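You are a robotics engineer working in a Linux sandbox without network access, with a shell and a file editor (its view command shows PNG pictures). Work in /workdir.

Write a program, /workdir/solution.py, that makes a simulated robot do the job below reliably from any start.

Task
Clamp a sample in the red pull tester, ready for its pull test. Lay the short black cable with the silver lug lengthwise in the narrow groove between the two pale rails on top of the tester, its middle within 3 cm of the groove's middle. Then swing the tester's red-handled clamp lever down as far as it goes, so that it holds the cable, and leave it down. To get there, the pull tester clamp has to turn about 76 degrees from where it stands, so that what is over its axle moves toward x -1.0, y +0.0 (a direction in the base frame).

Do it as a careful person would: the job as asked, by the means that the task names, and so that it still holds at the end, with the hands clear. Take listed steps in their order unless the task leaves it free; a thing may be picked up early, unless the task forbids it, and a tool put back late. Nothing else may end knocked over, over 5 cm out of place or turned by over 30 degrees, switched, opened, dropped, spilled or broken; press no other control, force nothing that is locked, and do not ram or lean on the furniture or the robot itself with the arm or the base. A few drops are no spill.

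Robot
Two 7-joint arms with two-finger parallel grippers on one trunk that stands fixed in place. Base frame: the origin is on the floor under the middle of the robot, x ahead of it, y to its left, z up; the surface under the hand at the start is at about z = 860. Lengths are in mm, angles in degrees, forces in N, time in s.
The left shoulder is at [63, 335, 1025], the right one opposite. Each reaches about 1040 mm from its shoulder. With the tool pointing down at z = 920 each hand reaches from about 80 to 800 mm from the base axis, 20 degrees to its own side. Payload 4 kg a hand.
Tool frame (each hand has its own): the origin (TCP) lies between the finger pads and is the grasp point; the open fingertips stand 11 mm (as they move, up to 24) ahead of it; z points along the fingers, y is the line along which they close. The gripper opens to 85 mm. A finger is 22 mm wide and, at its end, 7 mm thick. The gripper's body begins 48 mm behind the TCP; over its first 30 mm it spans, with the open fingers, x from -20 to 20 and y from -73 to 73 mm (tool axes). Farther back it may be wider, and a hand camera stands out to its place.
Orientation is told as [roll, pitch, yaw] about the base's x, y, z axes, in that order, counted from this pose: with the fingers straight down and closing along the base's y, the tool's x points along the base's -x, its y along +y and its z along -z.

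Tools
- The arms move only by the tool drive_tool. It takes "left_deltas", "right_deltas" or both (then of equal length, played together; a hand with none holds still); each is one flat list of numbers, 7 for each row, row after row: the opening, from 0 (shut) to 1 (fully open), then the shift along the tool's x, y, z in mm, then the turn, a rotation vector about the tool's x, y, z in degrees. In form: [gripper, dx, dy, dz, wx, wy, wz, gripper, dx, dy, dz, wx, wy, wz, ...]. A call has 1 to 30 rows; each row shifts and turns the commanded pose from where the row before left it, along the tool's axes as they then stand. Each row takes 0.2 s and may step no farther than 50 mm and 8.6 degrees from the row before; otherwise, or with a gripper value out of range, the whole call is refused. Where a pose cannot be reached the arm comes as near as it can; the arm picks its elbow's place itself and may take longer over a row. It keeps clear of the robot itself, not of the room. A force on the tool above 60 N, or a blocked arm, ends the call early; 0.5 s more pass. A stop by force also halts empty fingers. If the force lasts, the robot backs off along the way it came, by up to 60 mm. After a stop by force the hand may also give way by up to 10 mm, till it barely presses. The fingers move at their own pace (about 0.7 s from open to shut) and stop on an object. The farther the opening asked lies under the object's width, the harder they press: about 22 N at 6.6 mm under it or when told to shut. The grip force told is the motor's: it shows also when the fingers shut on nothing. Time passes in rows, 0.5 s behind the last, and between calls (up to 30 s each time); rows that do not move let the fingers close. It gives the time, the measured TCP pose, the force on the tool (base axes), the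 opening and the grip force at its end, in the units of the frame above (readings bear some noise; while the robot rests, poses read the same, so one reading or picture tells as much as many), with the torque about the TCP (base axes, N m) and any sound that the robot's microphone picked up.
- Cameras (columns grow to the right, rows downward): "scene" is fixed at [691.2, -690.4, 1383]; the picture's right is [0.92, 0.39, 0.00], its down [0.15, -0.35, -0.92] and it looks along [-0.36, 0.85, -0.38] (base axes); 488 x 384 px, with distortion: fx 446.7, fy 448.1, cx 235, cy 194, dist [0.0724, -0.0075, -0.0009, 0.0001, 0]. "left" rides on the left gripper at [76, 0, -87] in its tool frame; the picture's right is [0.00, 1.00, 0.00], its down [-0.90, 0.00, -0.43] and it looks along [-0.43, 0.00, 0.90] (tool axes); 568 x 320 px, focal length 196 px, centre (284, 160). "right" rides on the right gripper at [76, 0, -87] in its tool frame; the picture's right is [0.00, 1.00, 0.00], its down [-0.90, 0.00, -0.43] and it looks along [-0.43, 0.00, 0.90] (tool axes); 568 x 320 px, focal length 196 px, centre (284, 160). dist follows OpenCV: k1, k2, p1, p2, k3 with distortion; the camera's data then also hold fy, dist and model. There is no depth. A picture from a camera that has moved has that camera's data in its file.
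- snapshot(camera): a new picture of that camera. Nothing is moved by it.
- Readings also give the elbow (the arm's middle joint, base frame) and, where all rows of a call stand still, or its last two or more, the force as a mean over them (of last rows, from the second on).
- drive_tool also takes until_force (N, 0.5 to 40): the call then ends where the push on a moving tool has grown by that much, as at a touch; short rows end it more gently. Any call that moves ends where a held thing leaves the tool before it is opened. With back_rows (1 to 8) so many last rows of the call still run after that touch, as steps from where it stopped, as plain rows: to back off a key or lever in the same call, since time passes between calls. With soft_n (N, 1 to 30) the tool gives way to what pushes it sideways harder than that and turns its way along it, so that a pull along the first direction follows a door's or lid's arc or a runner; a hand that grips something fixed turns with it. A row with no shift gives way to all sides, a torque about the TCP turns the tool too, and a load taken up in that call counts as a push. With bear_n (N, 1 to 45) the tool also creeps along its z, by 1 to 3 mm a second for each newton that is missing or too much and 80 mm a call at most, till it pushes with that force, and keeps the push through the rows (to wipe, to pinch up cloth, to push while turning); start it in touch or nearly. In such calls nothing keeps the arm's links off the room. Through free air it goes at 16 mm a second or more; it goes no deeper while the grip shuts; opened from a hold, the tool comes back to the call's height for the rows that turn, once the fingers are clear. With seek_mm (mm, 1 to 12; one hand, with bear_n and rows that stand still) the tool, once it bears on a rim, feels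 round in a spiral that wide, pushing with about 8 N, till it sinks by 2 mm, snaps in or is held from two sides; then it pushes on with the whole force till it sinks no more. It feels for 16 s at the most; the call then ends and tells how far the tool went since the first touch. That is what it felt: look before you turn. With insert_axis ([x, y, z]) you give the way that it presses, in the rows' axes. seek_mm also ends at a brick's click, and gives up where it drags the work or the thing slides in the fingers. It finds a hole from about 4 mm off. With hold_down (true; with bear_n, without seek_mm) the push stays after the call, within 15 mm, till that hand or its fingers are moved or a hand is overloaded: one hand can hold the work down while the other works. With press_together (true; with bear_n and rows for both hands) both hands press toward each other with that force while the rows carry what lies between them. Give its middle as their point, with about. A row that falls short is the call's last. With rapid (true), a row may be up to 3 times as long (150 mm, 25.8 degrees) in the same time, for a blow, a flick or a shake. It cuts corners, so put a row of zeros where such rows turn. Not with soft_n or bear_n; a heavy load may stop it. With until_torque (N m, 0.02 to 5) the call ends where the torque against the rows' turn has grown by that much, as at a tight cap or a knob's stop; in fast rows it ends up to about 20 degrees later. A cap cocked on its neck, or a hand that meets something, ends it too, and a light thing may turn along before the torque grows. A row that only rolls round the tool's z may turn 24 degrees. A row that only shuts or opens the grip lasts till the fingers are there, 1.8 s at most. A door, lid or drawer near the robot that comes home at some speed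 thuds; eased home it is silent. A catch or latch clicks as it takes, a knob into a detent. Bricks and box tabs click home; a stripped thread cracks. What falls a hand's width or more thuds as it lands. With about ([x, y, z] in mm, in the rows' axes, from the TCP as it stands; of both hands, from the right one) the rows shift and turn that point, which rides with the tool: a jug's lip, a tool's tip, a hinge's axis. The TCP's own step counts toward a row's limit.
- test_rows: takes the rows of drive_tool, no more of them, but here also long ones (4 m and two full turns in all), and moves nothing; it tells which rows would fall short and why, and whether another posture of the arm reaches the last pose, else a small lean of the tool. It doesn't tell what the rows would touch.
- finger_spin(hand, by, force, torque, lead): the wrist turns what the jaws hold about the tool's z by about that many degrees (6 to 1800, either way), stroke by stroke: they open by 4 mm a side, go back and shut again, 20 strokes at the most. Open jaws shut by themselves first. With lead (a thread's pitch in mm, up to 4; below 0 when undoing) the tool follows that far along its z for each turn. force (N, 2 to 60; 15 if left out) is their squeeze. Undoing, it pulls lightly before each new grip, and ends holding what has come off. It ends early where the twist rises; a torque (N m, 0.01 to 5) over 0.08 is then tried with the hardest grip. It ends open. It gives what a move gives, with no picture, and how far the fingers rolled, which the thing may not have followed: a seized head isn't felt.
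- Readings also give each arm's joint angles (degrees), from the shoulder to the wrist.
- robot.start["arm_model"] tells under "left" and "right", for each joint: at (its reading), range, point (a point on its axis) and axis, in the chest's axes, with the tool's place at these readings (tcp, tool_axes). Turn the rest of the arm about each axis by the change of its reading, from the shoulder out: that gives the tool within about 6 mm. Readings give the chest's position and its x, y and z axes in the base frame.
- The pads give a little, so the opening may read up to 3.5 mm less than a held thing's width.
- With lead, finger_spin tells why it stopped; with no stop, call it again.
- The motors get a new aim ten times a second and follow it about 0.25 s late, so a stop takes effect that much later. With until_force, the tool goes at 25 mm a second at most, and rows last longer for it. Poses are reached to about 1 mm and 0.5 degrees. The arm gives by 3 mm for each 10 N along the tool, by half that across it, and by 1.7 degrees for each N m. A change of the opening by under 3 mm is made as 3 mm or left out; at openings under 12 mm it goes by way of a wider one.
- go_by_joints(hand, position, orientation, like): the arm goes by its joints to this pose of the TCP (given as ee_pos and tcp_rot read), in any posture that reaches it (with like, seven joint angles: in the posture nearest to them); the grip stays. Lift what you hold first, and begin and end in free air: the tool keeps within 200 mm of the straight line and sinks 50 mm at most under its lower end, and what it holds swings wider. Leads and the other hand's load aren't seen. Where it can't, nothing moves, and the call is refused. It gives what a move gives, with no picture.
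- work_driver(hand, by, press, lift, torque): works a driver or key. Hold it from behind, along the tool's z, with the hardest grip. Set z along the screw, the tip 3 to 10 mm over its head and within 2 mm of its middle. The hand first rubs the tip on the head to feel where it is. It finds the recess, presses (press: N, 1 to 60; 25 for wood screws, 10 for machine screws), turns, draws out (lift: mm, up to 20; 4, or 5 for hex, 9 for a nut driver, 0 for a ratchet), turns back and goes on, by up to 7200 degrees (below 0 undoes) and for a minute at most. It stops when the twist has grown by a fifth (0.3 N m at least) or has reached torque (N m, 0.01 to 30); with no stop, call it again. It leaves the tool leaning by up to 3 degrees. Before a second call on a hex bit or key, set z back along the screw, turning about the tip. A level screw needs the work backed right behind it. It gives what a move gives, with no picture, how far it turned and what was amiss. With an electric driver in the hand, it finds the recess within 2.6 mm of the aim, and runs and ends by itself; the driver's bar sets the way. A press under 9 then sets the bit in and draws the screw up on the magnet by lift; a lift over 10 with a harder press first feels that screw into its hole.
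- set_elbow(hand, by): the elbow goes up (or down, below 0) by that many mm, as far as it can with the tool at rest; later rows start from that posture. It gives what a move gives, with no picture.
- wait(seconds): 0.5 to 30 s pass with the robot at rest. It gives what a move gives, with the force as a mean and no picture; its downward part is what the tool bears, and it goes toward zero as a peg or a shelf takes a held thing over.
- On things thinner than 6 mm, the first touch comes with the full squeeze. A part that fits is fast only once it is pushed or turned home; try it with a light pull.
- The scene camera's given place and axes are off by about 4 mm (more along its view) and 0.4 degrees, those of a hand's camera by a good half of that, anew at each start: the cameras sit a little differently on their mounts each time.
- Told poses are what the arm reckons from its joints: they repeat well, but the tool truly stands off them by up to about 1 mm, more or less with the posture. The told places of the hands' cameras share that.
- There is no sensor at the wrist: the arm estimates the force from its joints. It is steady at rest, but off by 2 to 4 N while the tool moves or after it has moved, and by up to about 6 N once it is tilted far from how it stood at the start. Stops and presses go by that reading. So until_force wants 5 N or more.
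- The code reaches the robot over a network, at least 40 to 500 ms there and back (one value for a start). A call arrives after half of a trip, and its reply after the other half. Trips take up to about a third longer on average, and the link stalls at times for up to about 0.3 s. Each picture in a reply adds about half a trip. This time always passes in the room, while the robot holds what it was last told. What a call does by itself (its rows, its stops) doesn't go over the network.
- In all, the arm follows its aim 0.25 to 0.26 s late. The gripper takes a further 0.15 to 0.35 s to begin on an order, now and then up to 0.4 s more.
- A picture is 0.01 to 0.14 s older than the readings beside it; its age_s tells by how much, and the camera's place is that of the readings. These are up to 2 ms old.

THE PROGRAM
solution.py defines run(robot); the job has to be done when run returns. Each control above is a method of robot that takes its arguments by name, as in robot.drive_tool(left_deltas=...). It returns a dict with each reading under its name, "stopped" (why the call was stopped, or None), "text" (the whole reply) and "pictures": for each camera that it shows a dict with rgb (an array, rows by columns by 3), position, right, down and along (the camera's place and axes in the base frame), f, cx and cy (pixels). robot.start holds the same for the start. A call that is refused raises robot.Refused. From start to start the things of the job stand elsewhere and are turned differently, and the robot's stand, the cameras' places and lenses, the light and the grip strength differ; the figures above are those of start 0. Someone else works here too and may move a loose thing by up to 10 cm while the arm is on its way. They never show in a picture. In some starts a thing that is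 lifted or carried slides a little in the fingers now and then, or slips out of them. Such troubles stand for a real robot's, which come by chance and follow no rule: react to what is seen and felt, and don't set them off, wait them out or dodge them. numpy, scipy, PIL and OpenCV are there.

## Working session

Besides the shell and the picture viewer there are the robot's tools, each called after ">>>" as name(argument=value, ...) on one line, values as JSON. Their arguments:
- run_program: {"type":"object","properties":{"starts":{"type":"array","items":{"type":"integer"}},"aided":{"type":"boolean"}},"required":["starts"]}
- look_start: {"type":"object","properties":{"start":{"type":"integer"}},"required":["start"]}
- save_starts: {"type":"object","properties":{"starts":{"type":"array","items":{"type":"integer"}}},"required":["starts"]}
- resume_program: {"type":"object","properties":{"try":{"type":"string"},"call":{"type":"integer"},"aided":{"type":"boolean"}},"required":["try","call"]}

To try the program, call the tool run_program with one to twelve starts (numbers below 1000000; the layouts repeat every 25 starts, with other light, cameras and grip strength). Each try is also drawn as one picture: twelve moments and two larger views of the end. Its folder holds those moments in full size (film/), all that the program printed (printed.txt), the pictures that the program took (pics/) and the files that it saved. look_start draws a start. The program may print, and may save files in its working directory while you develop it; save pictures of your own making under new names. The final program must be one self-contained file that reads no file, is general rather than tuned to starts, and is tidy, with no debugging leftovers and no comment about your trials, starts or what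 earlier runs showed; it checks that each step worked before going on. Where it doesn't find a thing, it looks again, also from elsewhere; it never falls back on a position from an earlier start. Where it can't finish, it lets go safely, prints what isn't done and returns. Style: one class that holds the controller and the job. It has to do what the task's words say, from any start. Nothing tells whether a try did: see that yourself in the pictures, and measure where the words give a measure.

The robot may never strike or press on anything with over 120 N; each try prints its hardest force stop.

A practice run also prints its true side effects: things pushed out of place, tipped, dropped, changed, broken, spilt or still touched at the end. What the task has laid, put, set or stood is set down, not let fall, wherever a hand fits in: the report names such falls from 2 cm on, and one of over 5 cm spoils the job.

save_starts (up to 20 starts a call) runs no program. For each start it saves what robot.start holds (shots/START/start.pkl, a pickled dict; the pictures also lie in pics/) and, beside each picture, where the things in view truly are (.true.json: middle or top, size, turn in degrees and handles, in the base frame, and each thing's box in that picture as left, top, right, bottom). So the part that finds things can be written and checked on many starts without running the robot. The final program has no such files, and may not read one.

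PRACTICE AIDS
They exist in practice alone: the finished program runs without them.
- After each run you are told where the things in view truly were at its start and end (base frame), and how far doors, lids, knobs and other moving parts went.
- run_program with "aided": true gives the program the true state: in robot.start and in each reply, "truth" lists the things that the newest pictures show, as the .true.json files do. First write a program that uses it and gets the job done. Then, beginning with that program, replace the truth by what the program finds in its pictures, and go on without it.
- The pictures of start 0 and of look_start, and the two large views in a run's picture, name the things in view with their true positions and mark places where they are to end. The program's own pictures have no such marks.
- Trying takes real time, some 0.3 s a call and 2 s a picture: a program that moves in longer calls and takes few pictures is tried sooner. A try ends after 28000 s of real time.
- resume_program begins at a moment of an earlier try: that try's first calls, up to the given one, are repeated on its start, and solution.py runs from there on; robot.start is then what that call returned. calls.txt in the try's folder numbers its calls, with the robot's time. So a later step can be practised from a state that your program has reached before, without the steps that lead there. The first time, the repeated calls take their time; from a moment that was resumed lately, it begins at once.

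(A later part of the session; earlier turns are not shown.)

View /tmp/ends.png

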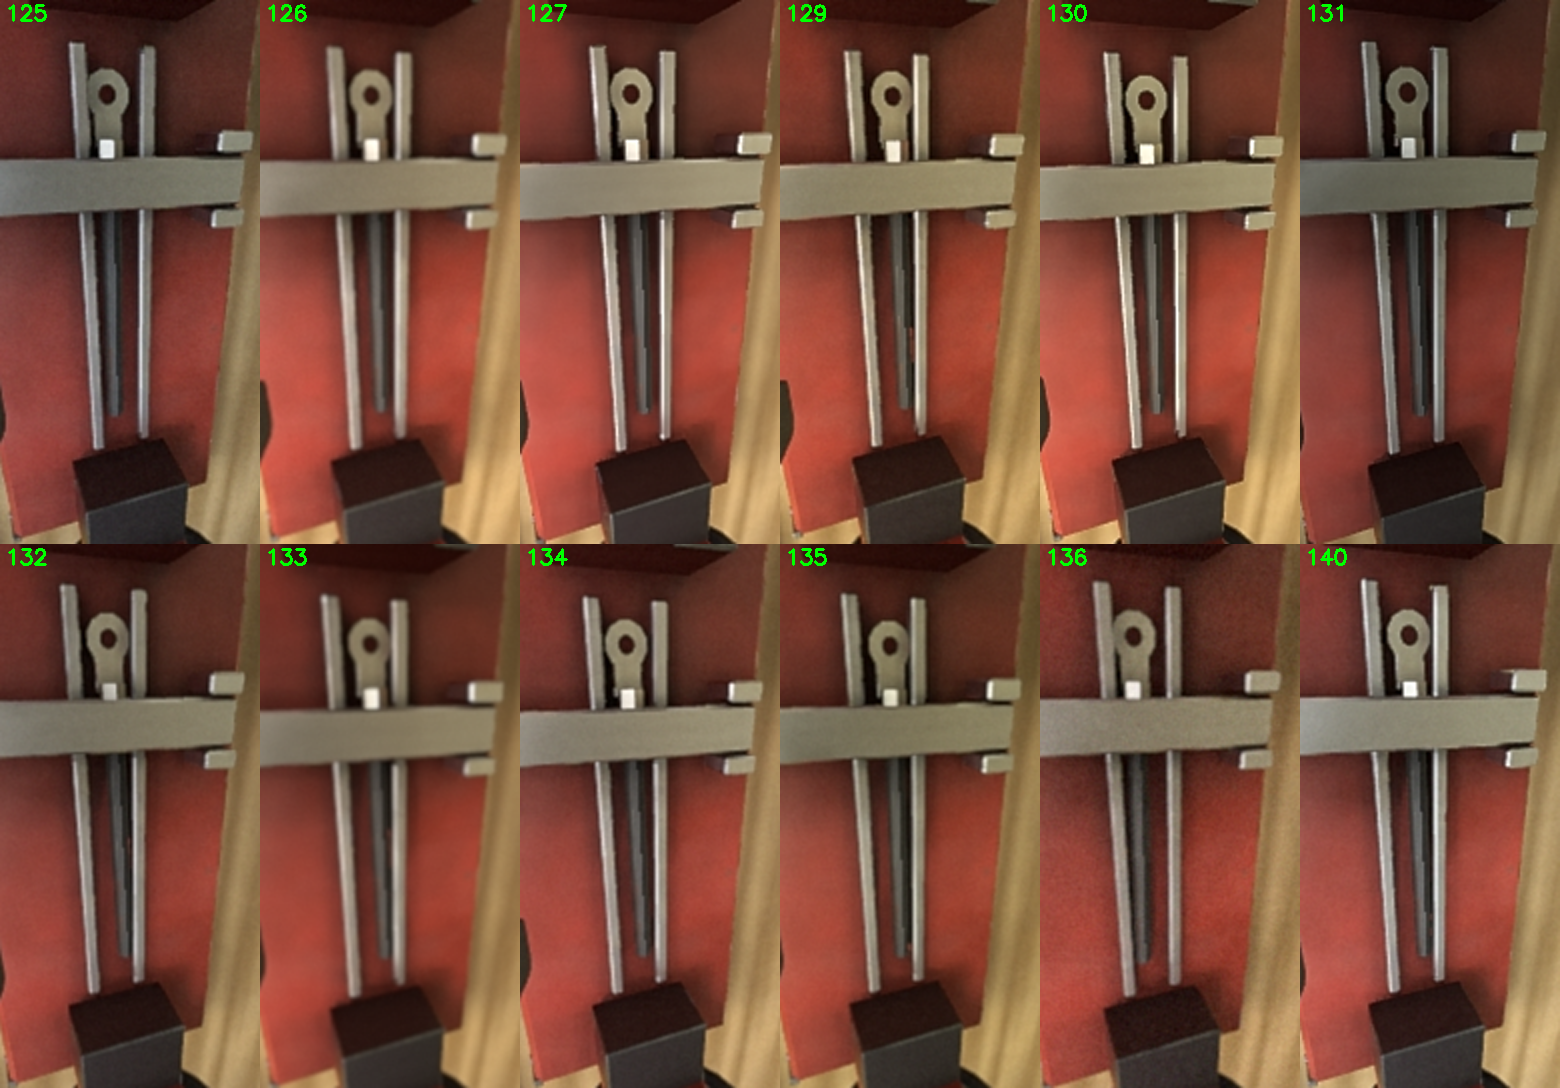

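View /workdir/runs/022_start135/film.png

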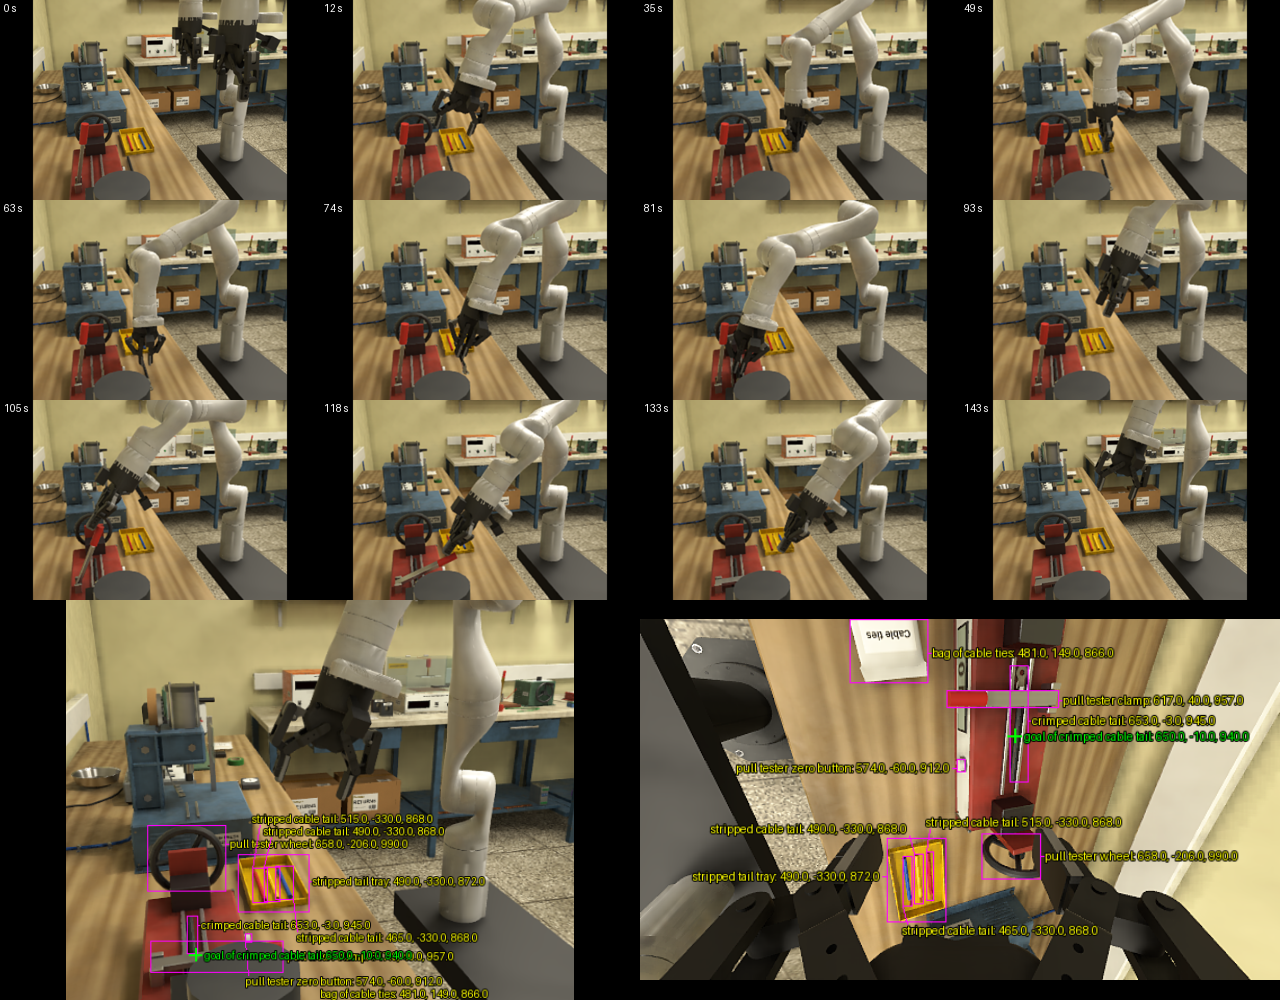

